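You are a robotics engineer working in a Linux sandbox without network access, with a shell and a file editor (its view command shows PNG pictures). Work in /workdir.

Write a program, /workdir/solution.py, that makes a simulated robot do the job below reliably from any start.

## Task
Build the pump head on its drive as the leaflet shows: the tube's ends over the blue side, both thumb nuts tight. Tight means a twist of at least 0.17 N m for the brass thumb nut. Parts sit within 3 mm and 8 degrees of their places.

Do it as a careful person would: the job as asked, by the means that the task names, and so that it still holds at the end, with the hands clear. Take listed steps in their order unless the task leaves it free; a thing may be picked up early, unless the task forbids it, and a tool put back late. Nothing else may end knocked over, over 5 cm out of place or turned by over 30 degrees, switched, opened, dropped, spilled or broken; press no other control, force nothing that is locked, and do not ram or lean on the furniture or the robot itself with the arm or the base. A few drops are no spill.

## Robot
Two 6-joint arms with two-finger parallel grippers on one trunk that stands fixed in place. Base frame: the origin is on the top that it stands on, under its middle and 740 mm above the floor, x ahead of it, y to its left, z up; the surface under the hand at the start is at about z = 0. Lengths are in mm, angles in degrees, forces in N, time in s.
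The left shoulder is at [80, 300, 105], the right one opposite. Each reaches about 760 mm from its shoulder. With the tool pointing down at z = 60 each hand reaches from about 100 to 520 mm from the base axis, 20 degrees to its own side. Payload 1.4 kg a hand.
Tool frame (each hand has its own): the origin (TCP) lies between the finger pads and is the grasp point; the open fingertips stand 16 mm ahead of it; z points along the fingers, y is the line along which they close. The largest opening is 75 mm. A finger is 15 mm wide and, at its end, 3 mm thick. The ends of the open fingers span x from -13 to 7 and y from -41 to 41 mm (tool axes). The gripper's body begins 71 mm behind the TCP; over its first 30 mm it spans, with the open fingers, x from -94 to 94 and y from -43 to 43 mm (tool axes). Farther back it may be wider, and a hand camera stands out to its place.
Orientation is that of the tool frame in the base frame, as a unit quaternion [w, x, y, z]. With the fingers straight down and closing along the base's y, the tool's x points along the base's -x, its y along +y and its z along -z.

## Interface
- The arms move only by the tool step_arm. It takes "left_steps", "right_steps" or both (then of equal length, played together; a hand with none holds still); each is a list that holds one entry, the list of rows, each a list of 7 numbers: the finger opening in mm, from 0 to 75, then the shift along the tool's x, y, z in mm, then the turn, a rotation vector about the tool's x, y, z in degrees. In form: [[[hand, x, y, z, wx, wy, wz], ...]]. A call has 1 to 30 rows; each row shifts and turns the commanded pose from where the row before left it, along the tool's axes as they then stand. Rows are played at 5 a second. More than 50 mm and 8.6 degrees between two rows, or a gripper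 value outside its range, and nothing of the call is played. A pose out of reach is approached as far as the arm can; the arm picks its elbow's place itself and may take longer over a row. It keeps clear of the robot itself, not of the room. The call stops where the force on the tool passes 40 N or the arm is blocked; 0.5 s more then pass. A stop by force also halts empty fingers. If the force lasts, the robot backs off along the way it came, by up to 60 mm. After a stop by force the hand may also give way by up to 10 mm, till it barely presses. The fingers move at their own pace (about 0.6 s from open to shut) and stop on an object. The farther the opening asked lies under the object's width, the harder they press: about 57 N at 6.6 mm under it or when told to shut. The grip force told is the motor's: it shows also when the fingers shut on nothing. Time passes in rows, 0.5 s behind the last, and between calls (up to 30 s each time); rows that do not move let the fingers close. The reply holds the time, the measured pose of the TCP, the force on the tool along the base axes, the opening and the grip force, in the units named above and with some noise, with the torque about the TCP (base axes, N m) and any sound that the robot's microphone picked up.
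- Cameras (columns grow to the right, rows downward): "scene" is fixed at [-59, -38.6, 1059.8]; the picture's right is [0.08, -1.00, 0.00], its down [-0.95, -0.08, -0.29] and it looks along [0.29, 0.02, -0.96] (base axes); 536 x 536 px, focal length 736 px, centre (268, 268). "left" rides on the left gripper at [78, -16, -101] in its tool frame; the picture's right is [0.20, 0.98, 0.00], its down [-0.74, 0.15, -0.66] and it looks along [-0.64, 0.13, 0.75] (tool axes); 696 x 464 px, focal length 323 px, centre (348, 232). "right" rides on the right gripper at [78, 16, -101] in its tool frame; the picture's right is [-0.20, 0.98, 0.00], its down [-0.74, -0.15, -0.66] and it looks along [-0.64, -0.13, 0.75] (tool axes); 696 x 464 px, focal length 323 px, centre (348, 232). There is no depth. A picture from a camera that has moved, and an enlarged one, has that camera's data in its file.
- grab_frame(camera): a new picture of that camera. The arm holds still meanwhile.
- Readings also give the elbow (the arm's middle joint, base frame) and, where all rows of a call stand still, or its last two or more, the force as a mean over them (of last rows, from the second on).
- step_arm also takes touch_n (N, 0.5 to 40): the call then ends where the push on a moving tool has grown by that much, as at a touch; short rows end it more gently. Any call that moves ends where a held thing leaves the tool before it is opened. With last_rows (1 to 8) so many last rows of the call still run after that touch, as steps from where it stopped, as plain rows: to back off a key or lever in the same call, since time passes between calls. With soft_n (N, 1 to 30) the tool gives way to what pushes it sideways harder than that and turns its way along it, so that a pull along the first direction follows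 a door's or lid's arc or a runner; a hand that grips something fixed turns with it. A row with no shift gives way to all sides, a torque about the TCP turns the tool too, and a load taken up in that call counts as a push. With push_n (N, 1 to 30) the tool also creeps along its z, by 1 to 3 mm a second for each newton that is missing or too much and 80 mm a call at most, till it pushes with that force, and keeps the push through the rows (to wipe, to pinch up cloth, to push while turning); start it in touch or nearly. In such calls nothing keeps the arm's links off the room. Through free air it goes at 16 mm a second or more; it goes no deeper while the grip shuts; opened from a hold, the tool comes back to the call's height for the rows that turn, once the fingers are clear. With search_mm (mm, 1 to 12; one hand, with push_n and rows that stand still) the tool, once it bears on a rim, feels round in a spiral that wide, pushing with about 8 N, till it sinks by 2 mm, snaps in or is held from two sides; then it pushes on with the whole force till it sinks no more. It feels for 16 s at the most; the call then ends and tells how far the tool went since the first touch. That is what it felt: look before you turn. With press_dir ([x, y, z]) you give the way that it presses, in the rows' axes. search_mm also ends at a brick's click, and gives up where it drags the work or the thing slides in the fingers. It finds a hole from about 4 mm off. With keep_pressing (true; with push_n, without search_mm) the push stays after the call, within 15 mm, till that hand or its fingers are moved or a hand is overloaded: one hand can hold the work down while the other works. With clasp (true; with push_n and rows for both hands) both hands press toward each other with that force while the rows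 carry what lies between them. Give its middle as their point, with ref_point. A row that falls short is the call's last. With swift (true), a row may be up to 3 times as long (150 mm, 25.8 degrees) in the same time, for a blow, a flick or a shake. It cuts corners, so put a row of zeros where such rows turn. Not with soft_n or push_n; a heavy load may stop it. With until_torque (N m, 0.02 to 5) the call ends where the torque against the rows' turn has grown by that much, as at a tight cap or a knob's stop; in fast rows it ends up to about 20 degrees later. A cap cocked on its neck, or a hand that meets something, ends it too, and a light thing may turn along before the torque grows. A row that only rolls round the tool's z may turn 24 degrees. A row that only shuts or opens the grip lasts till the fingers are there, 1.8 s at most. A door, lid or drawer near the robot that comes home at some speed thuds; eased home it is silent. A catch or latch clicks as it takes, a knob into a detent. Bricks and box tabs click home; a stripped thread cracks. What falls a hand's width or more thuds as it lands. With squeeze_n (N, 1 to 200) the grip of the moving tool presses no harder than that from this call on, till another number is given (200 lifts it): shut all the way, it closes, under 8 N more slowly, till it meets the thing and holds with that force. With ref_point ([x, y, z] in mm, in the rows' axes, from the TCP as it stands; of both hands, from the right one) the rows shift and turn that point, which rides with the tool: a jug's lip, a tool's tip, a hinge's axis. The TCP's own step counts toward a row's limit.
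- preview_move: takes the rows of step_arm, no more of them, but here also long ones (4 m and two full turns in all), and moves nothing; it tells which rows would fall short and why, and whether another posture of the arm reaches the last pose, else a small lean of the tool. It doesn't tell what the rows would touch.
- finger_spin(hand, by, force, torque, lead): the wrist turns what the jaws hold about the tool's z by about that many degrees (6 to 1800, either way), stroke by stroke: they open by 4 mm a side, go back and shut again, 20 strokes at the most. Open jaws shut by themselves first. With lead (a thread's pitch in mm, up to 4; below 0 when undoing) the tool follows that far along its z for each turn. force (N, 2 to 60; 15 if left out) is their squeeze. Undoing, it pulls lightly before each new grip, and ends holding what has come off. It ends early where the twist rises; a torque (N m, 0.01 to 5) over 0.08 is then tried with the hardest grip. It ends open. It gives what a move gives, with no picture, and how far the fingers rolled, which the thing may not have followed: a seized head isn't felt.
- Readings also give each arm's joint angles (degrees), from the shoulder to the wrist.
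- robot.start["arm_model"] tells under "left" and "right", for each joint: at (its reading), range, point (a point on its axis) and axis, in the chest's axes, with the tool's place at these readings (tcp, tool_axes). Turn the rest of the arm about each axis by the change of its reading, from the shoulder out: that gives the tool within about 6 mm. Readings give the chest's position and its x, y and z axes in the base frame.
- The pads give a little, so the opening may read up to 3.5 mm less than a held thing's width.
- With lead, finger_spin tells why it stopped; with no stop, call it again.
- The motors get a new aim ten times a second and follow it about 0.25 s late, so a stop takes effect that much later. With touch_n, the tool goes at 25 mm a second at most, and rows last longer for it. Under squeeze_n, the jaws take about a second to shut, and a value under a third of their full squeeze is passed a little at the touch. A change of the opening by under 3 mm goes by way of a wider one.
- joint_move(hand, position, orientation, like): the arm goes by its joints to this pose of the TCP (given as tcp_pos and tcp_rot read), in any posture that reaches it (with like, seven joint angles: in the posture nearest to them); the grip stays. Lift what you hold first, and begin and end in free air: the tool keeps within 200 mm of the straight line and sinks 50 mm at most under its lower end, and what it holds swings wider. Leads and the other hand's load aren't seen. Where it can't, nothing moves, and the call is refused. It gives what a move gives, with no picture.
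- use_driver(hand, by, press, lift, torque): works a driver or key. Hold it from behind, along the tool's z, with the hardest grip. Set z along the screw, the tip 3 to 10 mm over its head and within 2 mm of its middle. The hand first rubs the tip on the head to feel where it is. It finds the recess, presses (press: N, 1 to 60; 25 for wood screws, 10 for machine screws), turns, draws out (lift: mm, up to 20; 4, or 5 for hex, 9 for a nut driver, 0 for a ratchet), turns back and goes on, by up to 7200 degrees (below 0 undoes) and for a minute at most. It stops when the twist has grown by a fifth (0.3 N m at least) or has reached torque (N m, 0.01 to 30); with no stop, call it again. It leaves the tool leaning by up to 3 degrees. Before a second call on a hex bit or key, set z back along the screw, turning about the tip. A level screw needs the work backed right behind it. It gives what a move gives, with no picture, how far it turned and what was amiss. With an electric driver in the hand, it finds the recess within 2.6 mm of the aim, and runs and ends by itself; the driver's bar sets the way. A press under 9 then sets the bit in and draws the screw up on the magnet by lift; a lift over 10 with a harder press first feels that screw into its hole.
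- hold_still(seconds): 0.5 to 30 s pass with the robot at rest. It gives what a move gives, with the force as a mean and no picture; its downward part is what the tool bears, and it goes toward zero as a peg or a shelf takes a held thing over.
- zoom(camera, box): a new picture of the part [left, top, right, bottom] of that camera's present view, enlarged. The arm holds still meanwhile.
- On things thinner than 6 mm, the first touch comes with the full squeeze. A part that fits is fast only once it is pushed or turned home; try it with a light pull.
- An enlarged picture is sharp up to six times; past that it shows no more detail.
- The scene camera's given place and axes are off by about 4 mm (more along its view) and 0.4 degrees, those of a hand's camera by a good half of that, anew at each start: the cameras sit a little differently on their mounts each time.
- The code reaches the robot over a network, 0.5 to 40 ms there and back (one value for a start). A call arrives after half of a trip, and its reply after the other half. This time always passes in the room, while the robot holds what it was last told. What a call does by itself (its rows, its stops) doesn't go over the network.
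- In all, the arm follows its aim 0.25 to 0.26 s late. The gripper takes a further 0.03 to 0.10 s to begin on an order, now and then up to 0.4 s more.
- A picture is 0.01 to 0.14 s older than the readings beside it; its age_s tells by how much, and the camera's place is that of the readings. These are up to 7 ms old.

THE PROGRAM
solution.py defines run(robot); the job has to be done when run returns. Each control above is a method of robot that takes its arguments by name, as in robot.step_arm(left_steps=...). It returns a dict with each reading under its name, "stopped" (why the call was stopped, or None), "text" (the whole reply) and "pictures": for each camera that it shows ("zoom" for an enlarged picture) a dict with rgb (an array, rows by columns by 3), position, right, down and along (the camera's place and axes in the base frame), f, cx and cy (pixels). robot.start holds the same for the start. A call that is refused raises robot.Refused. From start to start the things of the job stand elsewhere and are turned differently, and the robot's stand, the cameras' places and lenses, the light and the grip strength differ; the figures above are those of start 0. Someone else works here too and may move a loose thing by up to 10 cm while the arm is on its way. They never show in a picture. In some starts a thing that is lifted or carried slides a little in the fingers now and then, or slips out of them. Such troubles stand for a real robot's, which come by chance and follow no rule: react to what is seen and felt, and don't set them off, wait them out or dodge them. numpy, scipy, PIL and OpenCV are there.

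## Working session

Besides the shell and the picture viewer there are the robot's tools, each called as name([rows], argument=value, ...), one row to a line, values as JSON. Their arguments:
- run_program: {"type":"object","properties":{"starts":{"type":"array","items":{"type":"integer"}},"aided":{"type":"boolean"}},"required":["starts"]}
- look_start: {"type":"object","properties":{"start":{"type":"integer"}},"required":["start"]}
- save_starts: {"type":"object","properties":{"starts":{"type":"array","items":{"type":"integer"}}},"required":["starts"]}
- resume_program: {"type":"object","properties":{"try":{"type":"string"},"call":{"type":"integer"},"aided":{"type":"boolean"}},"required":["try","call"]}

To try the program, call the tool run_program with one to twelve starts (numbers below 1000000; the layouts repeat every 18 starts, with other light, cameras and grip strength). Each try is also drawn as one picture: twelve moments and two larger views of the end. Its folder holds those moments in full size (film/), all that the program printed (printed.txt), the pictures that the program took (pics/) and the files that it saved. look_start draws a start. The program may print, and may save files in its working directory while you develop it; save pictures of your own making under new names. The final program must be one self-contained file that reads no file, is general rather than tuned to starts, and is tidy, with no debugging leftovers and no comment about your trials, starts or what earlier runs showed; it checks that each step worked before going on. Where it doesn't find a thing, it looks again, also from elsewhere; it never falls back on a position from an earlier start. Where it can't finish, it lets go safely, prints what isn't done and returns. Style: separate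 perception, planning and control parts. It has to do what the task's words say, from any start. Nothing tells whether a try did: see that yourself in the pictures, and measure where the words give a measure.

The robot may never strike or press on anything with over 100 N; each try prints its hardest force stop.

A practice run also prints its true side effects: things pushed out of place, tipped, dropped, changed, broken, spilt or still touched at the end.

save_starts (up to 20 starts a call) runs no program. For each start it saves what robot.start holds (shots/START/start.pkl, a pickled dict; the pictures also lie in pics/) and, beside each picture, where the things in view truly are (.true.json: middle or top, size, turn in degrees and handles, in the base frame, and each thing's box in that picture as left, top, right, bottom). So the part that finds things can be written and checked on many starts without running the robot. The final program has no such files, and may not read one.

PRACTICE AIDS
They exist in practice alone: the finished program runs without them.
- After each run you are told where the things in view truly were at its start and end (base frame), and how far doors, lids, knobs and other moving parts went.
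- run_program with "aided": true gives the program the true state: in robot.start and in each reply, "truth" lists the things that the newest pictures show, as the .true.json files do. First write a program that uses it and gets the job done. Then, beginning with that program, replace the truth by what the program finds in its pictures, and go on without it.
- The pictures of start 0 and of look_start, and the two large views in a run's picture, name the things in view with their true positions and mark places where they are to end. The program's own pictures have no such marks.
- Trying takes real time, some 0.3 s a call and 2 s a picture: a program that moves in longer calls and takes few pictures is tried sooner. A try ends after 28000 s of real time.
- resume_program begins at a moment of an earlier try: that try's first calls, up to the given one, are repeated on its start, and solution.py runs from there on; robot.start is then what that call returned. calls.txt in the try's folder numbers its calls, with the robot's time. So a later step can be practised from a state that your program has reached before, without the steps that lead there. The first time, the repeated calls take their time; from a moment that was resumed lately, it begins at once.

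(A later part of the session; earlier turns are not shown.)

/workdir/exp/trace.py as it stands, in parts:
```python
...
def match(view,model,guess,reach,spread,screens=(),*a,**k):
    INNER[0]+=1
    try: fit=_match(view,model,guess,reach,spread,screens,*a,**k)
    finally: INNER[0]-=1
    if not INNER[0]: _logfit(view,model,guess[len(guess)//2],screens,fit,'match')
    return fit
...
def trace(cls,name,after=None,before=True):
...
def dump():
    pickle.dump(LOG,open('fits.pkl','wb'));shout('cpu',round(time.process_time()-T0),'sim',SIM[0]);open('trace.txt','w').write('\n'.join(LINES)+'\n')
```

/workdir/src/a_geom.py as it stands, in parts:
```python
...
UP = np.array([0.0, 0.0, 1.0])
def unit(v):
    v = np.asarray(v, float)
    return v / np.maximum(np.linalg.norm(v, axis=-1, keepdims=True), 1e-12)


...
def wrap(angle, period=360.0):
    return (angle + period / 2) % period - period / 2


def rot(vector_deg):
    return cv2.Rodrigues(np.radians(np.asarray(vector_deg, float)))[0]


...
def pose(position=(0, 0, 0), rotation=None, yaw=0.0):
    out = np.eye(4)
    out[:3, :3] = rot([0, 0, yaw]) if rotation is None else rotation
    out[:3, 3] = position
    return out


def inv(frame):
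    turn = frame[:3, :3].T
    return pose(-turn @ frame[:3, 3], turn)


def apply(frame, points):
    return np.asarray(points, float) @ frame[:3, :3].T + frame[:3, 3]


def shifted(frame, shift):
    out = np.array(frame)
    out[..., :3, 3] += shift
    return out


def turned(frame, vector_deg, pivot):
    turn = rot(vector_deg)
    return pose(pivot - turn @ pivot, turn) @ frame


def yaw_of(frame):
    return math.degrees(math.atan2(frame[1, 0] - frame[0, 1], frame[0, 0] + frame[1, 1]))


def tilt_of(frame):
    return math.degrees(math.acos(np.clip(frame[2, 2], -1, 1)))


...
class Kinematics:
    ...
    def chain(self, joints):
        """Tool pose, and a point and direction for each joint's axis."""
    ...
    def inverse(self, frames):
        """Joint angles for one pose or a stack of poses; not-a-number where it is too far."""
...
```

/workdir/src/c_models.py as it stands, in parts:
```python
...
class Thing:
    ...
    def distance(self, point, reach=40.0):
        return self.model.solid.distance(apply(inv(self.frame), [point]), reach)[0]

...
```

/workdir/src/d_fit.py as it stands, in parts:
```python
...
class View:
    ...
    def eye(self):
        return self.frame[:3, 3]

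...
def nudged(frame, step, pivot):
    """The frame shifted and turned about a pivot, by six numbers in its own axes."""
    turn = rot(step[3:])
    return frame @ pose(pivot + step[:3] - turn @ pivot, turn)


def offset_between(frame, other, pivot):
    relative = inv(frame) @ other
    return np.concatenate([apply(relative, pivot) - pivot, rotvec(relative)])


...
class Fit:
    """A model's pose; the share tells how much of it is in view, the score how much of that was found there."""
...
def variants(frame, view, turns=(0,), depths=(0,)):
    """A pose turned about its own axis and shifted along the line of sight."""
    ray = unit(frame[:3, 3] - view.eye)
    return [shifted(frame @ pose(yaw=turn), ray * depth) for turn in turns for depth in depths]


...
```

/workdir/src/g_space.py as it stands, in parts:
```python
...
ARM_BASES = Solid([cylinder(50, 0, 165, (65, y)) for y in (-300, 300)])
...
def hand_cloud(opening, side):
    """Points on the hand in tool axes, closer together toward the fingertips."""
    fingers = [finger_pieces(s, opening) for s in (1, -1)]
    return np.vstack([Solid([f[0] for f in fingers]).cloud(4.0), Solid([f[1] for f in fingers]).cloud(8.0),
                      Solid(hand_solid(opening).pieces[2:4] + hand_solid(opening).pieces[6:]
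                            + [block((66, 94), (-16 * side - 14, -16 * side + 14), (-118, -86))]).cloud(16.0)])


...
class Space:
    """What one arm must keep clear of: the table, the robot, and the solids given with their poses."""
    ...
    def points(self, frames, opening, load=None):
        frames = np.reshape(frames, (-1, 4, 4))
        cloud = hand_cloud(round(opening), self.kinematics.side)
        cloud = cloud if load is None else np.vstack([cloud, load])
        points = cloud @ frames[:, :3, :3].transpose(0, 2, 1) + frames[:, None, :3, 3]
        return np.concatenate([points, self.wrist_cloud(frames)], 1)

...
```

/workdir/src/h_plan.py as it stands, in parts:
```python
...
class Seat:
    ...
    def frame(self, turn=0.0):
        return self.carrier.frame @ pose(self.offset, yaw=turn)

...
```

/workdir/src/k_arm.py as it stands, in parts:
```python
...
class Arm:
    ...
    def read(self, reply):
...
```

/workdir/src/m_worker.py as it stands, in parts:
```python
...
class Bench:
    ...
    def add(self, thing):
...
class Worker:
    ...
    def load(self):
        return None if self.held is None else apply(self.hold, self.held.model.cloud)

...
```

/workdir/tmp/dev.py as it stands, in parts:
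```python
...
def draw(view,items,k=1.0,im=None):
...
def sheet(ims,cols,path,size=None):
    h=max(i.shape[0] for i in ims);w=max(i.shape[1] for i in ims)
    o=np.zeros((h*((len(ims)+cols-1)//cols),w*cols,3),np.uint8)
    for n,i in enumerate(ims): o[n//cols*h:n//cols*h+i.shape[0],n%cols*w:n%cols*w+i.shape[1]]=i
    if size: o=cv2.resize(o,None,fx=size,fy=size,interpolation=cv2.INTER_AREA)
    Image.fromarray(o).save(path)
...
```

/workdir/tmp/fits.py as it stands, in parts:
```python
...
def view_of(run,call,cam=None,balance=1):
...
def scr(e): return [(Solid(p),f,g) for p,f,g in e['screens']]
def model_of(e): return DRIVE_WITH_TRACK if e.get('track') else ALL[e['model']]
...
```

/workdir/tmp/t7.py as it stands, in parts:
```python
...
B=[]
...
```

```bash
cd /workdir && export OMP_NUM_THREADS=1 OPENBLAS_NUM_THREADS=1 && cat > tmp/t8.py <<'E'
__name__='x'
exec(open('/workdir/tmp/t7.py').read())
k=B[0]['k'];print(k.chain(np.array([0,0,90,90,90,0.]))[1].round(1),k.chain(np.array([0,0,90,90,90,0.]))[0].round(2),k.limits)
def seg(P,a,b):
    t=np.clip((P-a)@(b-a)/((b-a)@(b-a)),0,1);return np.linalg.norm(P-a-t[:,None]*(b-a),axis=1)
T=[]
for b in B:
    if b['mast'] or b['bad'] is None: continue
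    k=b['k'];f=b['frames'][b['bad']];step=b['frames'][b['bad']-1][:3,3]-f[:3,3]
    f=shifted(f,unit(step)*min(b['short'],np.linalg.norm(step)));q=k.inverse(f)
    _,J,A=k.chain(q);sp=Space(k,[]);P=sp.points(f,b['opening'])[0]
    d=seg(P,J[1],J[2]);i=d.argmin();w=apply(f,k.wrist)
    T.append((q[2],q[3],q[4],q[5]*k.side,q[0],q[1],f[2,3],b['short'],ARM_BASES.distance(P,80).min(),d.min(),*apply(inv(f),P[i]),seg(w[None],J[1],J[2])[0],seg(J[3][None],J[1],J[2])[0],np.linalg.norm(w[:2]-k.base),w[2]))
T=np.array(sorted(T));np.set_printoptions(precision=0,suppress=True,linewidth=200,threshold=100000,formatter={'float':lambda x:f'{x:5.0f}'})
T=T[T[:,8]>22]
print(' q3 q4 q5 roll q1 q2 z short dbase dupper point dwrist dj4 rw zw');print(T[::len(T)//70])
E
python3 tmp/t8.py
```

```text
[[ 59.9 300.1  64.1]
 [ 79.9 300.1 105. ]
 [ 79.9 300.1 369. ]
 [324.9 300.  429. ]
 [364.4 300.1 355. ]
 [324.9 300.1 319.7]] [[ -1.    -0.    -0.   280.83]
 [ -0.     1.     0.   300.06]
 [  0.     0.    -1.   188.73]
 [  0.     0.     0.     1.  ]] [[-148.  173.]
 [ -88.  118.]
 [   2.  175.]
 [ -88.   88.]
 [   2.  178.]
 [-118.  118.]]
 q3 q4 q5 roll q1 q2 z short dbase dupper point dwrist dj4 rw zw
[[  114    54    90   -11    82    13    25     4    80   138    94   -30  -118   265   248   311   191]
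 [  125    75    84   -16   -87    -1    70     4    38    75    94     2   -86   209   235   227   211]
 [  127    85    99    26    28   -15   110     8    29    57    94    30   -86   191   231   179   251]
 [  128    83    94    24    27   -22   110     3    24    47    94    30   -86   191   229   160   266]
 [  129    83    85    29   -30   -23   110     8    26    68     7    16    -4   190   229   159   266]
 [  130    80    90     8   -28   -29   110     4    31    31    94    30   -86   191   227   143   276]
 [  131    83    83   -46  -103   -27   110     8    24    72     7   -30   -35   184   225   145   266]
 [  133    71    75    47  -129   -10    70     7    63    95     7    43   -50   192   221   196   211]
 [  134    64   103    38   -60    -2    40     6    56    94    94    30   -86   196   219   212   181]
 [  134    76    71  -113  -100   -23    70     4    55    99   -47   -32   -41   181   218   159   241]
 [  134    67    90   -31   -80   -21    70     6    39    84     7   -58   -50   191   217   174   236]
 [  135    67    90   -38   -73   -23    70     4    43    75     7   -58   -50   187   215   168   236]
 [  135    68    90    41   -70   -23    70     5    32    73     7    58   -50   186   215   167   236]
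 [  135    68    90    60   -81   -23    70     8    42    74     7    58   -50   186   215   167   236]
 [  136    76   109   109   -65   -26    70     6    48    88   -29    34   -31   174   214   148   241]
 [  136    69    81   -64  -120   -20    70     3    61    94     7   -42   -50   182   213   170   226]
 [  137    63    95   -31   -69   -11    40     7    27    65    94   -30   -86   188   212   194   196]
 [  137    70   110   -88   -84   -28    70     8    40    71     7   -58   -50   177   211   149   241]
 [  137    69    90   -86    65   -26    70     6    57    97   -41   -42   -70   177   210   153   236]
 [  137    69    90   -71   -88   -27    70     8    48    91     7   -36   -50   177   210   152   236]
 [  138    63   105   -47   -51    -7    40     8    60    95     7   -42   -50   183   209   195   181]
 [  138    73    75   -47    18   -17    70     9    35    76     7   -36   -50   171   209   166   211]
 [  138    65    97    46   -97   -30    70     8    43    82     7    36   -50   179   208   147   241]
 [  138    56    96   -33    77    -6    18     4    30    72    94   -30   -86   189   208   203   174]
 [  139    70    90   -91   -70   -29    70     8    33    71   -52   -52   -35   171   207   143   236]
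 [  139    77    70  -101   -58   -32    70     4    26    71   -14   -35   -47   162   206   126   241]
 [  139    70    99    68     6   -33    70     4    28    73     7    36   -50   170   206   135   241]
 [  139    59    90    50   -87   -18    40     4    51    82     7    58   -70   182   205   179   206]
 [  139    76   120   101    15   -30    70     6    35    74     7    36   -50   162   205   131   236]
 [  140    59    90    53   -78   -19    40     4    61    93     7    42   -70   181   204   176   206]
 [  140    56    98    54   -79   -10    25     6    72   104     7    42   -70   184   204   193   181]
 [  140    57    85   -29  -105    -8    18     3    46    88    94     2   -86   181   203   193   174]
 [  141    59    90    62    65   -20    40     7    47    79     7    58   -70   177   202   171   206]
 [  141    73    90   -91    32   -34    70     7    27    68   -52   -37   -35   160   201   124   236]
 [  141    60    90    41    66   -21    40     5    48    81     7    43   -70   174   200   167   206]
 [  142    55    90   -59   -93   -16    25     6    68   100     7   -43   -86   178   199   181   191]
 [  142    59    84    34   -61   -13    25     8    37    73     7    58   -70   172   199   179   181]
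 [  142    60    90    73   -85   -22    40     5    59    93    -3    42   -70   170   198   162   206]
 [  142    52    90    34   -79   -15    18     6    52    94    94    -2   -86   179   198   184   184]
 [  142    61    90   -74   -83   -23    40     3    42    76    -3   -58   -70   168   197   159   206]
 [  143    52    90   -56   -77   -15    18     7    55    88     7   -58   -70   177   196   182   184]
 [  143    53    90    47   -75   -15    18     5    53    86     7    58   -70   177   196   181   184]
 [  143    55    90   -60   -85   -18    25     8    62    94     7   -43   -86   172   195   173   191]
 [  143    62    79    31   -59    -8    25     8    27    67     7    42   -70   164   195   176   166]
 [  143    58   109   -75    85   -27    40     3    44    75     7   -58   -70   168   195   154   211]
 [  144    61    61   107   -75   -16    18     5    50    84   -41    58   -70   163   194   167   184]
 [  144    59    80    82   -93   -21    40     6    51    82   -41    58   -70   165   193   161   196]
 [  144    62    73   -58   -72   -15    40     8    31    68    -3   -58   -70   161   193   166   181]
 [  144    56    90    64    73   -20    25     3    57    90     7    43   -86   168   193   167   191]
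 [  144    53    80   -79   -91   -19    18     6    76   105    -9   -43   -86   170   192   170   189]
 [  144    54   110   -78   -83   -22    25     6    54    86     7   -58   -70   168   191   164   196]
 [  145    62    90    56    -9   -27    40     9    28    67     7    43   -86   158   191   145   206]
 [  145    52    80   -72    78   -20    18     4    54    88     7   -58   -70   170   191   170   189]
 [  145    60    81    61    57   -30    40     5    24    57     7    58   -70   160   191   143   211]
 [  145    67    80    98    14   -30    40     5    35    71   -41    43   -70   152   190   134   211]
 [  145    63    90   -59   -47   -28    40     9    29    67     7   -43   -86   156   190   143   206]
 [  145    54    90   -90    81   -19    18     7    75   106   -47   -43   -86   166   190   169   184]
 [  145    54    90   -56   -71   -19    18     4    39    74     7   -58   -70   166   190   168   184]
 [  145    64    74    54    -7   -17    40     4    32    72     7    43   -86   153   189   157   181]
 [  146    64    90   -96   -49   -29    40     5    40    75   -50   -42   -70   152   188   138   206]
 [  146    60    97    46     8   -19    25     7    29    65     7    43   -86   155   187   158   181]
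 [  146    64    90    86     3   -30    40     6    41    78   -41    36   -70   149   186   133   206]
 [  146    56   100   -87   -67   -23    18     8    60    93   -32   -43   -86   158   186   156   189]
 [  146    64    90    89   -35   -31    40     7    41    76   -41    36   -70   148   186   132   206]
 [  146    65    72   116    -4   -23    18     7    34    71   -50    42   -70   147   185   144   189]
 [  147    62    80  -103    52   -27    25     8    41    75   -50   -42   -70   148   184   140   196]
 [  147    55    90    30   -45   -22    18     6    25    70     7    58   -70   156   184   156   184]
 [  147    55    90    36    62   -22    18     3    29    65     7    58   -70   156   184   156   184]
 [  147    58    90   -43   -17   -26    25     4    25    60     7   -43   -86   151   183   146   191]
 [  147    66    62  -114   -52   -22    18     6    35    71   -41   -42   -70   142   183   141   184]
 [  148    58    75    46   -41   -12    18     9    25    65     7    43   -86   149   182   161   159]
 [  148    59    90   -59   -32   -26    25     8    29    64     7   -43   -86   149   182   143   191]
 [  148    61    60    80   -14   -34    40     3    29    64     7    43   -86   145   181   127   206]
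 [  148    61    81   108   -33   -26    18     7    35    72   -50    42   -70   144   180   139   189]
 [  148    59    90   -97    39   -28    25     6    40    74   -63   -43   -86   145   179   138   191]
 [  149    56    90   -87    38   -25    18     7    48    83   -32   -43   -86   147   179   146   184]
 [  149    60    61   -75   -85   -36    40     3    31    61     7   -43   -86   143   178   124   206]
 [  149    56    90   -88   -55   -25    18     8    34    69   -41   -58   -70   147   178   145   184]
 [  149    56    90    63   -52   -25    18     4    33    68     7    43   -86   146   178   144   184]
 [  149    57    90    51   -14   -26    18     8    23    59     7    43   -86   145   177   143   184]
 [  149    55   109    71    49   -18    25     4    51    90     7    43   -86   145   176   153   166]
 [  150    57    90    70    28   -27    18     5    34    70     7    43   -86   142   176   139   184]
 [  150    58   100   -80    37   -30    18     7    35    69    -9   -43   -86   141   175   134   189]
 [  150    50   110    80    55   -16    18     5    60   102   -41    43   -70   149   174   160   159]
 [  151    57    71   -76   -28   -33    18     7    28    63     7   -43   -86   136   171   128   189]
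 [  151    59    80   -84    -6   -29    25     4    30    66   -47   -43   -86   133   170   129   181]
 [  152    49    62    70    39   -31    18     7    33    72     7    58   -70   141   168   136   184]
 [  152    50    63   -62    36   -36    25     3    32    70     7   -43   -86   138   166   128   191]
 [  156    39   109   -37    77   -38    18     8    41    78    66     2  -118   137   155   131   184]]
```

```bash
cd /workdir && export OMP_NUM_THREADS=1 OPENBLAS_NUM_THREADS=1 && cat > tmp/t9.py <<'E'
__name__='x'
exec(open('/workdir/tmp/t7.py').read())
from scipy.optimize import least_squares
F=[];Q=[];J=[];OP=[];FREE=[];M=[]
mir=np.diag([1,-1,1,1.])
for b in B:
    k=b['k']
    if b['bad'] is None: f=b['frames'][-1];free=1
    else:
        f=b['frames'][b['bad']];step=b['frames'][b['bad']-1][:3,3]-f[:3,3];f=shifted(f,unit(step)*min(b['short'],np.linalg.norm(step)));free=0
    q=k.inverse(f);j=k.chain(q)[1]
    if k.side<0: f=mir@f@mir;j=j*[1,-1,1]
    F.append(f);Q.append(q);J.append(j);OP.append(b['opening']);FREE.append(free);M.append(b['mast'])
F,Q,J,OP,FREE,M=map(np.array,(F,Q,J,OP,FREE,M));pickle.dump((F,Q,J,OP,FREE,M),open('tmp/body.pkl','wb'))
def seg(P,a,b):
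    a,b=(np.broadcast_to(v,(len(P),3))[:,None] for v in (a,b));d=b-a
    t=np.clip(((P-a)*d).sum(-1)/((d*d).sum(-1)+1e-9),0,1);return np.linalg.norm(P-a-t[...,None]*d,axis=-1)
def gaps(P,R,b):
    return np.stack([seg(P,[b[0],0,b[1]],[b[0],0,b[2]])-b[3], seg(P,[b[4],0,b[5]],[b[6],0,650])-b[7], seg(P,[b[8],300-b[9],b[10]],[b[8],300+b[9],b[10]])-b[11],
      seg(P,[b[12],300,0],[b[12],300,b[13]])-b[14], seg(P,J[:,1],J[:,2])-b[15]],-1)-R[:,None]
b0=np.array([0,0,80,55, 0,80,-170,30, 60,70,10,40, 65,120,50, 40.])
if len(sys.argv)>1:
    cl=hand_cloud(40,1.0);P=cl@F[:,:3,:3].transpose(0,2,1)+F[:,None,:3,3];R=np.zeros(len(cl))
    def res(x):
        g=gaps(P,R,x).min((1,2));return np.concatenate([np.where(FREE,np.minimum(g,0),g),(x-b0)*0.05])
    r=least_squares(res,b0,loss='soft_l1',f_scale=4);print(r.x.round(),np.percentile(r.fun[:len(F)][FREE==0],[1,5,25,50,75,95,99]).round(1))
else:
    h0=np.array([[0,0,0,15],[-10,25,-30,25],[-10,-25,-30,25],[-30,0,-70,45],[-70,20,-60,30],[-70,-20,-60,30],[80,-16,-100,25],[40,-16,-110,25],[-44,0,-140,35],[-10,35,-70,25],[-10,-35,-70,25]],float)
    x0=np.concatenate([b0,h0.ravel()])
    def G(x):
        h=x[16:].reshape(-1,4);P=h[:,:3]@F[:,:3,:3].transpose(0,2,1)+F[:,None,:3,3];return gaps(P,h[:,3],x[:16])
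    x=x0
    for s in (6,3,1,0.3):
        def res(x):
            g=G(x).reshape(len(F),-1);m=g.min(1);g=m-s*np.log(np.exp(-(g-m[:,None])/s).sum(1))
            return np.concatenate([np.where(FREE,np.minimum(g,0),g),(x-x0)*0.05])
        r=least_squares(res,x,loss='soft_l1',f_scale=3,max_nfev=60);x=r.x
        print(np.percentile(r.fun[:len(F)][FREE==0],[1,5,25,50,75,95,99]).round(1))
    print(x[:16].round());print(x[16:].reshape(-1,4).round());g=G(x);i=g.reshape(len(F),-1).argmin(1);print(np.bincount(i[FREE==0],minlength=55).reshape(-1,5))
E
time python3 tmp/t9.py; time python3 tmp/t9.py cloud
```

```text
[-7.8 -4.9 -1.5  0.1  1.8  4.1  6.2]
[-7.4 -5.2 -1.6  0.1  1.8  4.3  6.6]
[-7.9 -5.  -1.5  0.1  1.9  4.4  5.9]
[-7.8 -5.  -1.6  0.1  1.8  4.4  6.2]
[  -5.    0.   20.   56.   12.   79. -271.   18.   62.   70.   44.   38.   95.  138.   15.   40.]
[[  -4.   -0.    2.    7.]
 [  -1.   36.    3.   17.]
 [  -2.  -34.   -1.   18.]
 [ -13.  -20.  -75.   39.]
 [ -34.   25.  -69.   48.]
 [ -68.  -39.  -69.   37.]
 [  86.  -20. -122.   21.]
 [  72.   19. -102.  -10.]
 [ -77.   45.  -82.   32.]
 [   2.   55.  -57.   17.]
 [  -8.  -44.  -62.   30.]]
[[  0   0   0   0   0]
 [  5   0  52   0  37]
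 [ 49   8  40   0  31]
 [  0   1   3   0   0]
 [  0   4  17   2  37]
 [  7  48  10   0  11]
 [  0  22   2   6 159]
 [  0   2   1   0  15]
 [  1  28   3   0   5]
 [  0   0  47   1  58]
 [  3  11  36   3  65]]
[   4.    0.   37.   59.    8.   83. -181.   12.   71.   76.   49.   46.   75.  111.   42.   50.] [-21.1 -15.5  -5.1   0.7   6.1  14.4  17.4]
real	0m59.469s
user	0m52.717s
sys	0m3.804s

real	1m56.255s
user	1m49.462s
sys	0m4.004s
```

```bash
cd /workdir && export OMP_NUM_THREADS=1 OPENBLAS_NUM_THREADS=1
cat > tmp/t10.py <<'E'
__name__='x'
exec(open('/workdir/tmp/t7.py').read())
from scipy.optimize import least_squares
F,Q,J,OP,FREE,M=pickle.load(open('tmp/body.pkl','rb'))
def seg(P,a,b):
    a,b=(np.broadcast_to(v,(len(P),3))[:,None] for v in (a,b));d=b-a
    t=np.clip(((P-a)*d).sum(-1)/((d*d).sum(-1)+1e-9),0,1);return np.linalg.norm(P-a-t[...,None]*d,axis=-1)
def gaps(P,R,b):
    return np.stack([seg(P,[0,0,0],[0,0,b[0]])-b[1], seg(P,[b[2],0,80],[b[3],0,650])-b[4], seg(P,[60,300-b[5],b[6]],[60,300+b[5],b[6]])-b[7], seg(P,J[:,1],J[:,2])-40],-1)-R[:,None]
x0=np.array([20,56,12,-271,18,70,44,38, 0,35,0,17, -3,50,-60,22, -25,20,-70,44, -72,42,-75,35, 86,-20,-122,21.])
def G(x):
    h=x[8:].reshape(-1,4);h=np.vstack([h,h[:-1]*[1,-1,1,1]]);P=h[:,:3]@F[:,:3,:3].transpose(0,2,1)+F[:,None,:3,3];return gaps(P,h[:,3],x[:8])
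x=x0
for s in (2,0.3):
    def res(x):
        g=G(x).reshape(len(F),-1);m=g.min(1);g=m-s*np.log(np.exp(-(g-m[:,None])/s).sum(1))
        return np.concatenate([np.where(FREE,np.minimum(g,0),g),(x-x0)*0.1])
    r=least_squares(res,x,loss='soft_l1',f_scale=5,max_nfev=40);x=r.x
x=x.round();print(np.percentile(res(x)[:len(F)][FREE==0],[0,1,5,25,50,75,95,99,100]).round(1));print(x[:8]);print(x[8:].reshape(-1,4))
E
python3 tmp/t10.py
python3 - <<'E'
import pickle,glob,collections
C=collections.Counter()
for f in sorted(glob.glob('runs/02[01]_start*/fits.pkl')):
    for e in pickle.load(open(f,'rb')): C[e['model'],e['track'],round(e['score'],1)]+=1
for k in sorted({k[:2] for k in C}): print(k,[C[(*k,round(s/10,1))] for s in range(2,11)])
E
```

```text
[-17.1  -8.5  -5.1  -1.8  -0.1   2.    4.5   7.1  10.3]
[  26.   50.    9. -267.   18.   69.   46.   38.]
[[  -1.   36.   -1.   18.]
 [  -2.   52.  -61.   22.]
 [ -35.   27.  -66.   47.]
 [ -77.   44.  -74.   32.]
 [  83.  -19. -121.   24.]]
('cover', False) [4, 2, 1, 4, 0, 23, 36, 35, 1]
('disc', False) [2, 0, 0, 0, 1, 1, 4, 49, 34]
('drive', False) [0, 0, 1, 2, 4, 5, 55, 277, 29]
('drive', True) [2, 2, 9, 23, 30, 122, 153, 12, 0]
('fingertips', False) [0, 0, 0, 0, 0, 4, 7, 38, 0]
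('housing board', False) [1, 1, 0, 2, 5, 4, 3, 8, 0]
('leaflet', False) [0, 0, 0, 2, 1, 1, 8, 5, 4]
('nut', False) [20, 64, 51, 13, 3, 0, 60, 905, 23]
('roller', False) [7, 5, 20, 11, 8, 147, 375, 1207, 53]
('rotor', False) [2, 7, 8, 4, 7, 62, 117, 90, 5]
('rotor board', False) [0, 0, 1, 0, 1, 3, 10, 21, 4]
('track', False) [2, 0, 0, 0, 0, 59, 56, 12, 0]
```

```bash
cd /workdir && export OMP_NUM_THREADS=1 OPENBLAS_NUM_THREADS=1 && cat > tmp/mkset.py <<'E'
__name__='x'
exec(open('/workdir/tmp/fits.py').read())
S=[]
for f in sorted(glob.glob('runs/02[01]_start*/fits.pkl')):
    run=f[:-9];L=pickle.load(open(f,'rb'));tr=open(run+'/trace.txt').read().split('\n')
    lines=[l for l in tr if ' pic' in l and ' moved ' in l]
    assert len(lines)==len(L),(run,len(lines),len(L))
    seen=set()
    for e,l in zip(L,lines):
        if ' match ' not in l or e['model'] in ('fingertips','leaflet') or 'board' in e['model']: continue
        if e['call'] in seen: continue
        try: v=view_of(run,e['call'],e['cam'],e['balance'])
        except Exception as x: print(run,e['call'],x);continue
        whole=v.f<400
        if e['model']!='drive' and not whole: continue
        seen.add(e['call']);S.append(dict(e,run=run,whole=whole))
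pickle.dump(S,open('tmp/set.pkl','wb'))
import collections
C=collections.Counter((e['model'],e['track'],round(e['score'],1)) for e in S)
for k in sorted({k[:2] for k in C}): print(k,[C[(*k,round(s/10,1))] for s in range(2,11)])
for e in S:
    if e['score']<0.72 and not e['track']: print(e['run'],e['call'],e['model'],round(e['score'],2),e['whole'])
E
python3 tmp/mkset.py
```

```text
('cover', False) [0, 0, 0, 0, 0, 0, 6, 5, 0]
('disc', False) [0, 0, 0, 0, 0, 0, 3, 7, 0]
('drive', False) [0, 0, 0, 2, 1, 1, 17, 65, 11]
('drive', True) [1, 1, 5, 16, 15, 47, 28, 2, 0]
('nut', False) [0, 0, 0, 0, 0, 0, 0, 21, 1]
('roller', False) [0, 0, 0, 0, 1, 1, 21, 17, 2]
('rotor', False) [0, 1, 0, 1, 1, 2, 1, 10, 0]
('track', False) [0, 0, 0, 0, 0, 0, 0, 12, 0]
runs/021_start37 37 drive 0.47 False
runs/021_start37 38 drive 0.5 True
runs/021_start39 18 rotor 0.69 True
runs/021_start41 40 drive 0.67 False
runs/021_start41 41 drive 0.62 False
runs/021_start41 43 rotor 0.53 True
runs/021_start41 59 rotor 0.3 True
runs/021_start48 747 rotor 0.64 True
runs/021_start49 124 roller 0.57 True
runs/021_start49 291 cover 0.13 True
runs/021_start50 242 roller 0.0 True
```

```bash
cd /workdir && export OMP_NUM_THREADS=1 OPENBLAS_NUM_THREADS=1 && python3 - <<'E'
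import pickle,collections
S=pickle.load(open('tmp/set.pkl','rb'));D=collections.defaultdict(list)
for e in S:
    if e['track']: D[e['run']].append(f"{e['call']}:{e['score']:.2f}")
for k,v in D.items(): print(k,*v)
E
python3 tmp/fits.py 021_41:43,59,40 021_48:747 021_49:124,291 021_50:242 021_39:18 0.9
```

```text
runs/020_start0 264:0.89 279:0.80 318:0.80 339:0.75 366:0.66 414:0.69 438:0.65 454:0.68 463:0.68 470:0.70 488:0.79 513:0.84
runs/020_start6 364:0.78 370:0.69 403:0.81 428:0.85 580:0.81 603:0.83
runs/021_start38 246:0.69 262:0.59 268:0.55 274:0.54 280:0.53 288:0.51 289:0.56 320:0.52 325:0.50 334:0.51 339:0.43 340:0.17
runs/021_start40 247:0.83 281:0.75 305:0.74 418:0.83 439:0.74 549:0.75
runs/021_start43 262:0.46 263:0.50
runs/021_start45 257:0.74 306:0.65 312:0.65 322:0.68 330:0.76 332:0.67 350:0.67 369:0.66 389:0.66 409:0.69 423:0.69 430:0.69 437:0.69 454:0.81 477:0.81 587:0.82
runs/021_start46 458:0.57 463:0.54 464:0.58 479:0.63 485:0.57 495:0.47 496:0.47 686:0.26 687:0.38 724:0.43 725:0.55 731:0.51 741:0.44 742:0.51 748:0.42 749:0.51 764:0.56 770:0.54 779:0.57 787:0.66 789:0.58 810:0.72 816:0.67 914:0.75 920:0.71 936:0.67 959:0.71 1017:0.82 1054:0.61 1060:0.77 1066:0.66 1076:0.61 1080:0.68 1090:0.67 1118:0.69 1124:0.67
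runs/021_start47 368:0.78 405:0.68 421:0.62 429:0.70 558:0.77 579:0.81 689:0.68
runs/021_start49 287:0.50 288:0.81 420:0.14 421:0.70 427:0.62 434:0.65 476:0.76 498:0.76 628:0.73 649:0.79 758:0.75
runs/021_start50 379:0.86 415:0.78 438:0.75 440:0.68 496:0.70 562:0.80 586:0.74 695:0.81
```

View /workdir/tmp/a.png

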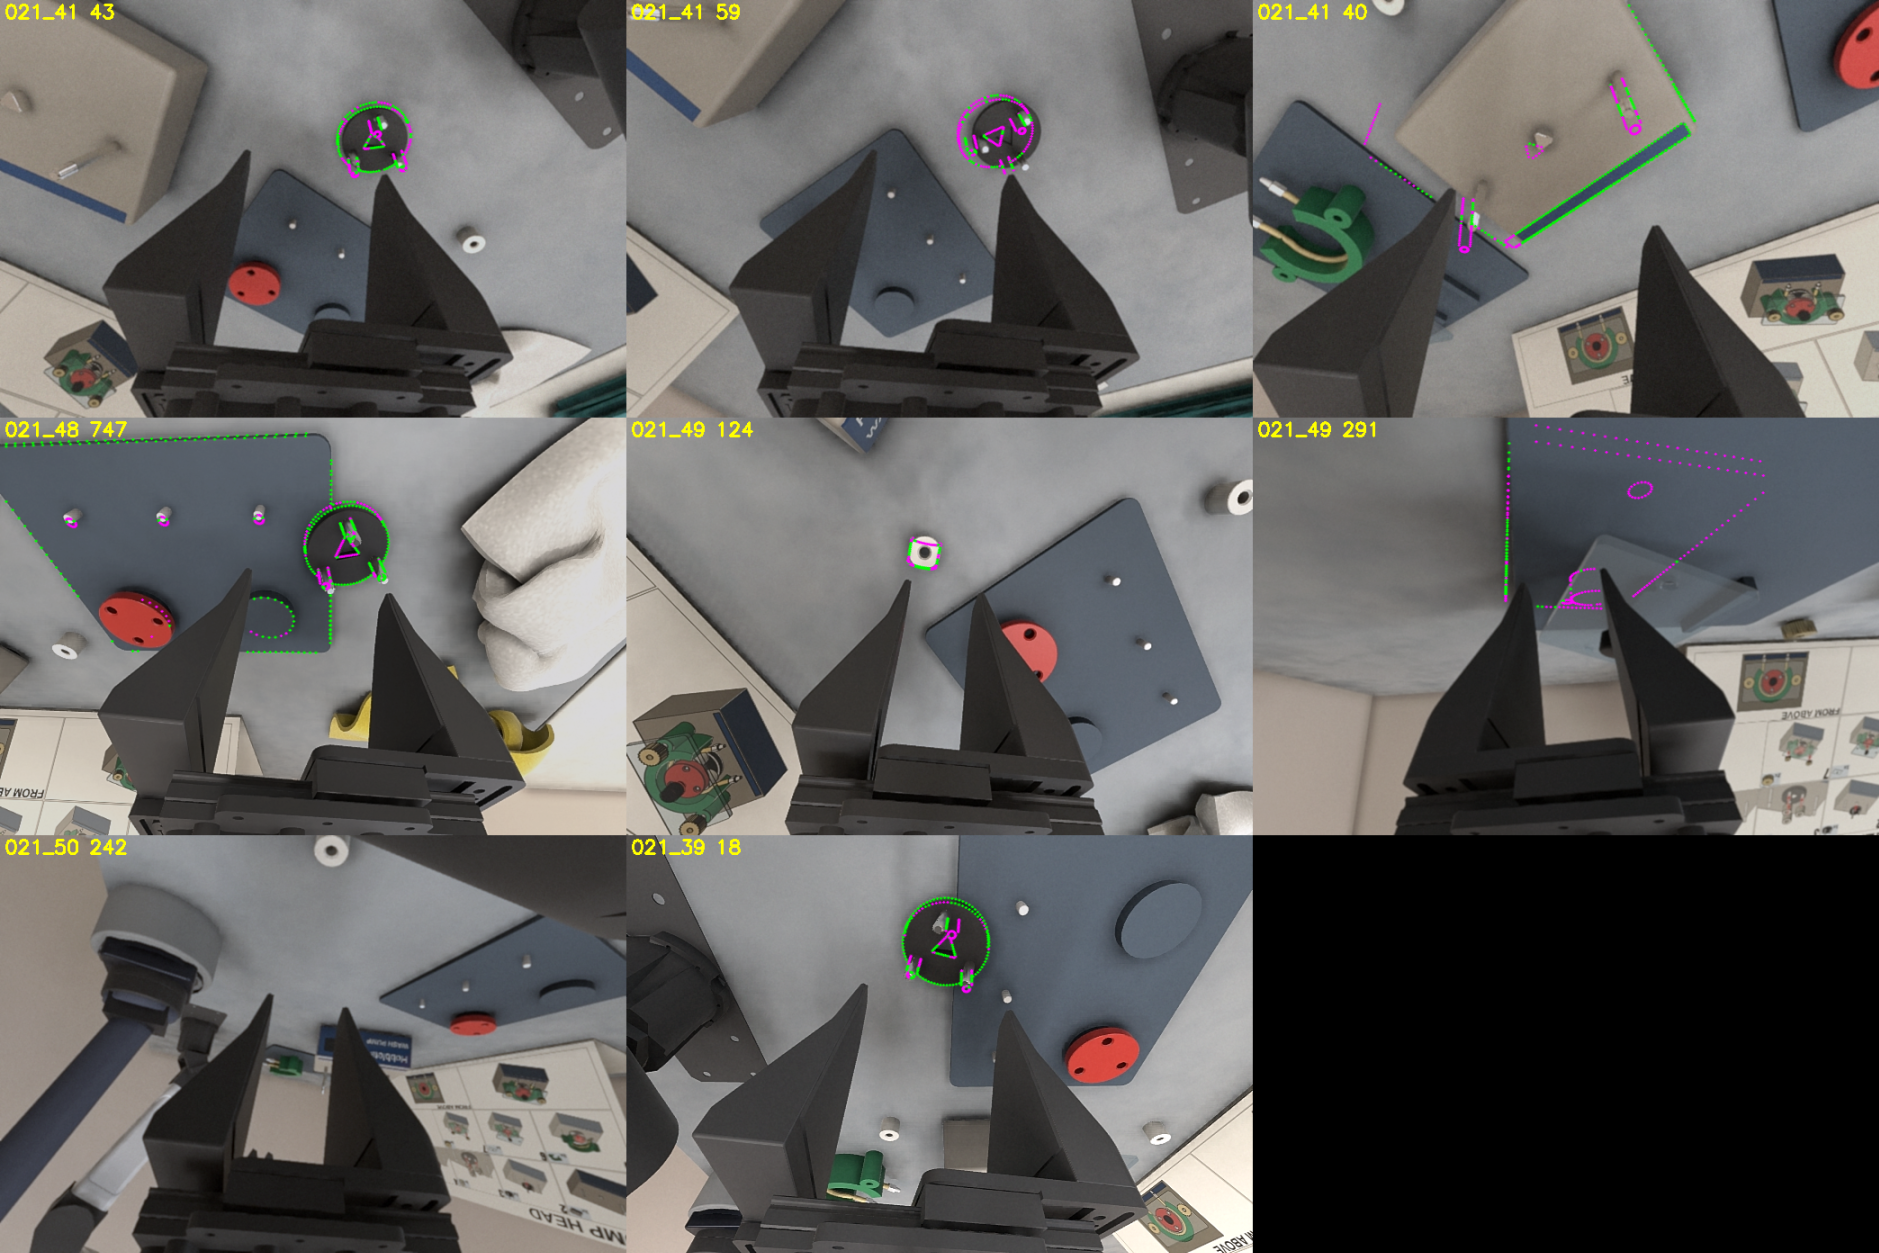

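```bash
cd /workdir && export OMP_NUM_THREADS=1 OPENBLAS_NUM_THREADS=1 && cp -r src tmp/src_021 && grep -h "pic40 \|pic41 " runs/021_start41/trace.txt; grep -h "pic37 \|pic38 " runs/021_start37/trace.txt;  grep -h "pic262 \|pic263 " runs/021_start43/trace.txt; grep -h "pic287 \|pic288 \|pic420 \|pic421 " runs/021_start49/trace.txt; for s in 37 38 39 40 41 43 45 46 47 48 49 50; do grep -A4 "meet_drive" runs/021_start$s/trace.txt | grep "match drive" | sed "s/^/$s/"; done
cat > tmp/truthset.py <<'E'
__name__='x'
exec(open('/workdir/tmp/fits.py').read())
S=pickle.load(open('tmp/set.pkl','rb'));rng=np.random.default_rng(0);ims=[]
for e in S:
    if (e['run'][-2:],e['call']) in [('37',37),('37',38),('41',40),('43',262),('49',287),('39',18),('41',43),('41',59),('48',747),('49',420)]:
        v=view_of(e['run'],e['call'],e['cam'],e['balance']);m=model_of(e);sc=scr(e);best=Fit(e['frame'],e['score']);t=time.time()
        for i in range(25):
            base=best.frame if i%2 else e['guess']
            g=[nudged(base,rng.normal(size=6)*[4,4,10,4,4,4 if m.name=='drive' else 25],UP*m.height*.6) for _ in range(20)]
            best=max(best,match(v,m,g,20 if i%2 else 35,[10,10,10,5,5,5],sc))
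        print(e['run'],e['call'],m.name,round(e['score'],2),'->',round(best.score,2),offset_between(e['guess'],best.frame,UP*m.height*.6).round(1),round(time.time()-t))
        e['frame'],e['score'],e['hard']=best.frame,best.score,True;ims.append(draw(v,[(m,best.frame,sc)]))
pickle.dump(S,open('tmp/set2.pkl','wb'));sheet(ims,3,'tmp/a.png',0.8)
E
python3 tmp/truthset.py
```

```text
  40    54s       match drive s0.67 v0.9 pic40 moved [-21.9  -1.4   6.9   7.1   1.4  -2.3]
  41    54s       refine drive s0.62 v0.9 pic41 moved [-0.  -0.3 -0.8 -0.5 -0.2  0.2]
  41    54s       match drive s0.62 v0.9 pic41 moved [-0.  -0.3 -0.8 -0.5 -0.2  0.2]
  37    54s       match drive s0.47 v0.7 pic37 moved [-12.2  -0.   -3.8  -2.3   4.    1.9]
  38    54s       match drive s0.50 v0.7 pic38 moved [-12.1  -0.1  -3.9  -2.3   4.1   2. ]
 262   324s       match drive s0.46 v0.9 pic262 moved [-12.1  -4.2  16.8   3.1  -0.6   1.2]
 263   324s       match drive s0.50 v0.8 pic263 moved [-8.1 -3.7 18.8  4.9 -1.5  2.1]
 287   332s       match drive s0.50 v0.9 pic287 moved [ -3.9 -24.6  20.5  -1.3   0.4  -1.3]
 288   332s       match drive s0.81 v0.9 pic288 moved [-12.1 -29.3  13.6  -3.7   1.6  -2.4]
 420   474s         match drive s0.14 v0.6 pic420 moved [-1.4 21.1  2.5 -0.7 -0.1 -5.9]
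 421   474s         match drive s0.70 v0.6 pic421 moved [ 9.4 37.5 -5.8  0.6 -1.3  2.6]
37  37    54s       match drive s0.47 v0.7 pic37 moved [-12.2  -0.   -3.8  -2.3   4.    1.9]
37  38    54s       match drive s0.50 v0.7 pic38 moved [-12.1  -0.1  -3.9  -2.3   4.1   2. ]
37  52    70s       match drive s0.91 v0.9 pic52 moved [ 7.3  1.3 -4.7 -3.7  4.   0.3]
38  30    45s       match drive s0.97 v0.6 pic30 moved [ 4.3 12.8 -0.9  2.7  0.9  1. ]
38 288   354s       match drive s0.51 v0.8 pic288 moved [ 8.6  2.9 10.9  0.5 -2.   0.9]
39  15    33s       match drive s0.90 v0.7 pic15 moved [  0.1 -12.2   5.5  -2.3  -2.6   1.2]
40  22    45s       match drive s0.92 v0.9 pic22 moved [ 4.   5.   6.1 -0.2 -1.  -1.6]
40  62    96s       match drive s0.89 v0.8 pic62 moved [-0.4  8.4 11.   1.5  1.3 -3.2]
41  40    54s       match drive s0.67 v0.9 pic40 moved [-21.9  -1.4   6.9   7.1   1.4  -2.3]
43  47    67s       match drive s0.91 v0.9 pic47 moved [-2.4  0.8  2.5 -0.8  1.   0.3]
43 262   324s       match drive s0.46 v0.9 pic262 moved [-12.1  -4.2  16.8   3.1  -0.6   1.2]
43 263   324s       match drive s0.50 v0.8 pic263 moved [-8.1 -3.7 18.8  4.9 -1.5  2.1]
45  23    48s       match drive s0.91 v0.9 pic23 moved [ 1.3  9.6  6.9  2.7 -0.2 -0.2]
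45 136   183s       match drive s0.90 v0.9 pic136 moved [-2.7  6.3  3.9  0.9 -2.   1.5]
46  55    77s       match drive s0.89 v0.8 pic55 moved [ 7.   7.2  4.   3.4  1.3 -6.3]
46 463   577s       match drive s0.54 v0.7 pic463 moved [ 6.8 -1.9  8.9  2.  -0.6  2.1]
47 128   128s       match drive s0.89 v0.8 pic128 moved [ 2.7 -0.8  0.5  0.3 -2.9 -1. ]
47 169   180s       match drive s0.89 v0.9 pic169 moved [ 2.6 -4.4  2.4 -1.9 -0.3 -2.2]
48 744   662s       match drive s0.92 v1.0 pic744 moved [-12.1 -12.8   4.5  -3.8   2.4   5.9]
48 798   728s       match drive s0.93 v0.6 pic798 moved [ -7.6 -14.9  -1.   -1.2   3.1   1. ]
49  34    47s       match drive s0.94 v0.9 pic34 moved [-13.9  -8.6   4.    0.    0.3   0.1]
49 287   332s       match drive s0.50 v0.9 pic287 moved [ -3.9 -24.6  20.5  -1.3   0.4  -1.3]
49 288   332s       match drive s0.81 v0.9 pic288 moved [-12.1 -29.3  13.6  -3.7   1.6  -2.4]
50  23    49s       match drive s0.82 v0.6 pic23 moved [11.6  5.5 13.8  2.8 -4.6  4.2]
50  65   100s       match drive s0.94 v0.8 pic65 moved [-1.3 -9.2  5.8 -2.7 -0.2 -2.1]
runs/021_start37 37 drive 0.47 -> 0.96 [-25.9   0.   -1.1  -3.8   4.2   2. ] 13
runs/021_start37 38 drive 0.5 -> 0.98 [-25.8   0.   -1.1  -3.9   4.4   2.1] 15
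runs/021_start39 18 rotor 0.69 -> 0.95 [  6.5  -1.  -11.4 -10.6   4.4  60.1] 13
runs/021_start41 40 drive 0.67 -> 0.86 [-23.2 -11.1 -15.4  -0.9   0.8  -1.8] 17
runs/021_start41 43 rotor 0.53 -> 0.84 [ 46.3  25.  -42.    1.8 -12.  -61.3] 15
runs/021_start41 59 rotor 0.3 -> 0.9 [ 26.7  44.9 -34.4  -5.7  -9.6  57.3] 15
runs/021_start43 262 drive 0.46 -> 0.87 [-15.7  -3.7  20.    3.2   4.5   0.1] 29
runs/021_start48 747 rotor 0.64 -> 0.94 [ -1.  -21.9  -7.4   6.8  -4.9  59.1] 14
runs/021_start49 287 drive 0.5 -> 0.82 [-11.8 -28.6  13.6  -3.7   1.6  -2.4] 30
runs/021_start49 420 drive 0.14 -> 0.75 [ 9.2 36.8 -4.8 -0.2 -1.1  2.4] 25
```

View /workdir/tmp/a.png

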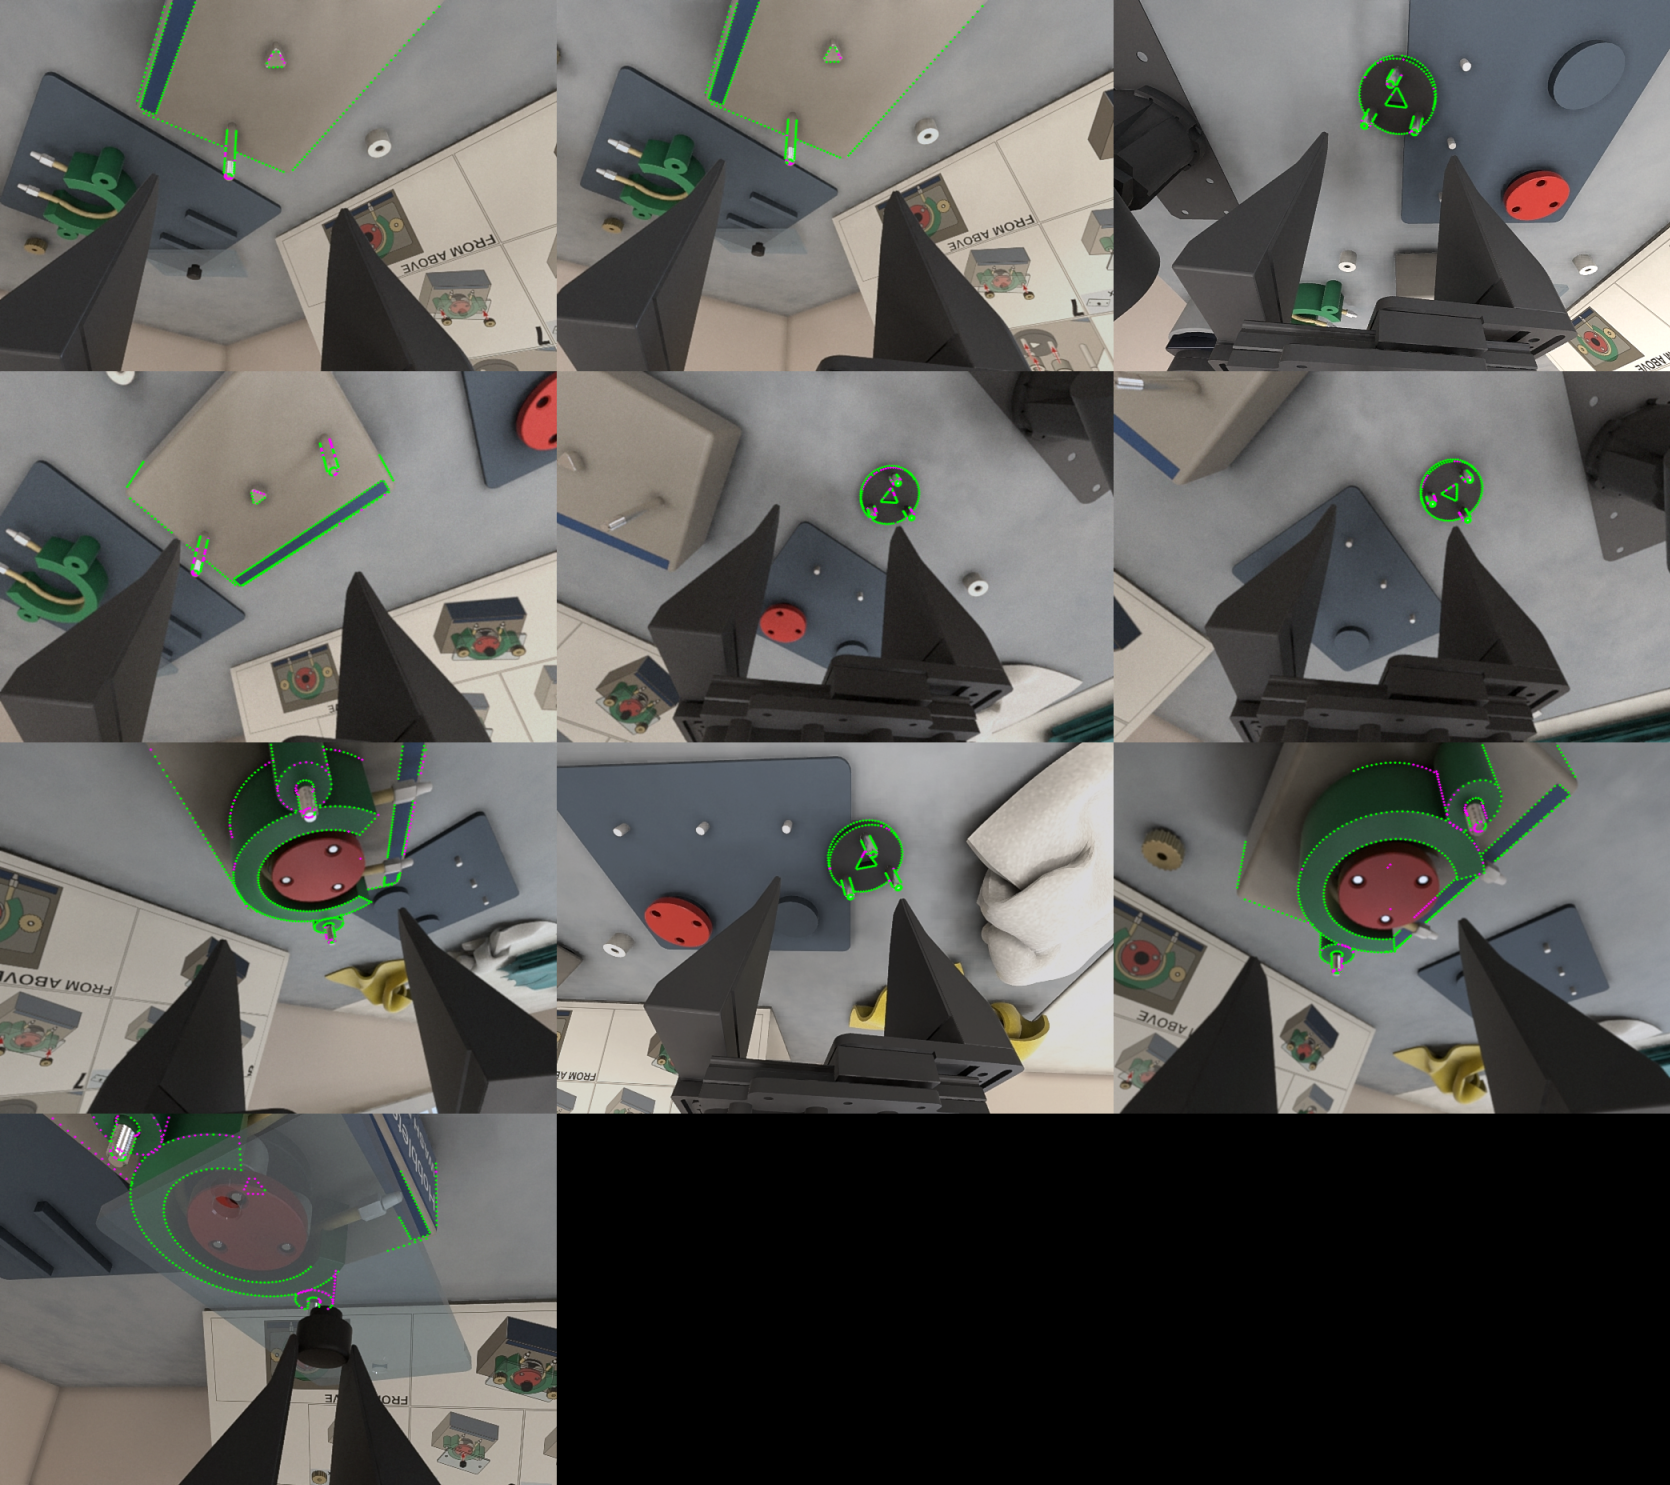

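```bash
cd /workdir && export OMP_NUM_THREADS=1 OPENBLAS_NUM_THREADS=1 && cat > tmp/bench.py <<'E'
__name__='x'
exec(open('/workdir/tmp/fits.py').read())
S=pickle.load(open('tmp/set2.pkl','rb'))
def cases(kind):
    rng=np.random.default_rng(1);out=[]
    for n,e in enumerate(S):
        if kind=='drive': ok=e['model']=='drive' and not e['track'] and e['score']>.8 and (n%3==0 or e.get('hard'))
        elif kind=='track': ok=e['track'] and e['score']>.72 and e['run'][-2:] not in('38','46') and (n%2==0 or e.get('hard'))
        else: ok=e['model']==kind and e['score']>.8
        if not ok: continue
        v=view_of(e['run'],e['call'],e['cam'],e['balance']);m=model_of(e)
        for i in range(4 if e.get('hard') else 1 if kind in('drive','track') else 2):
            err=shifted(turned(np.eye(4),rng.normal(size=3)*(2.5 if m.name=='drive' else 2),v.eye),rng.normal(size=3)*6);g=err@e['frame']
            if m.name!='drive' and tilt_of(g)<45: g=pose(g[:3,3],err[:3,:3]@rot([0,0,yaw_of(g)+(rng.uniform(0,120) if m.period in(120,18) else rng.normal()*3)]))
            sc=scr(e);sc=sc[:1]+[(s,err@f,gr) for s,f,gr in sc[1:]]
            out.append((e,v,m,g,sc))
    return out
def run(kind,methods):
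    C=cases(kind)
    for name,f in methods.items():
        t=time.process_time();bad=[]
        for e,v,m,g,sc in C:
            fit=f(v,m,g,sc);d=offset_between(e['frame'],fit.frame,UP*m.height*.6)
            if m.period<360: d[5]=wrap(d[5],m.period) if m.period>20 else 0
            if (np.linalg.norm(d[:3])>3 or np.linalg.norm(d[3:])>4) and fit.score<e['score']-.03: bad.append(f"{e['run'][-2:]}:{e['call']}:{fit.score:.2f}/{e['score']:.2f}")
        print(kind,name,f'{len(bad)}/{len(C)} bad, {(time.process_time()-t)/len(C):.2f}s',*bad[:14],flush=True)
E
cat > tmp/b1.py <<'E'
exec(open('/workdir/tmp/bench.py').read())
SP=[10,10,10,5,5,5]
def old(v,m,g,sc): return match(v,m,variants(g,v,(-4,0,4),(-14,-7,0,7,14)),35,SP,sc)
def jostled(frame,view,model,spread,rng,n):
    pivot=apply(frame,UP*model.height*.6);ray=unit(pivot-view.eye)
    return [shifted(frame@turned(np.eye(4),rng.normal(size=3)*spread[3:],UP*model.height*.6),ray*rng.normal()*spread[2]) for _ in range(n)]
def hop(n,rounds,enough,k=1.0,back=2):
    def f(v,m,g,sc):
        best=old(v,m,g,sc);rng=np.random.default_rng(0)
        for i in range(rounds):
            if best.score>enough: break
            fresh=i%back==back-1
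            best=max(best,match(v,m,jostled(g if fresh else best.frame,v,m,np.array(SP)*k,rng,n),35 if fresh else 20,SP,sc))
        return best
    return f
run(sys.argv[1],dict(old=old,h20=hop(20,8,.8,.7),h40=hop(40,6,.8,.7),h20n=hop(20,8,.8,.7,99)))
E
python3 tmp/b1.py drive > tmp/o1.txt & python3 tmp/b1.py track > tmp/o2.txt; wait; cat tmp/o1.txt tmp/o2.txt
```

```text
Still running in the background as job /tmp/bash_jobs.1000/5e56a01ae5f9 (pid 5871).
```

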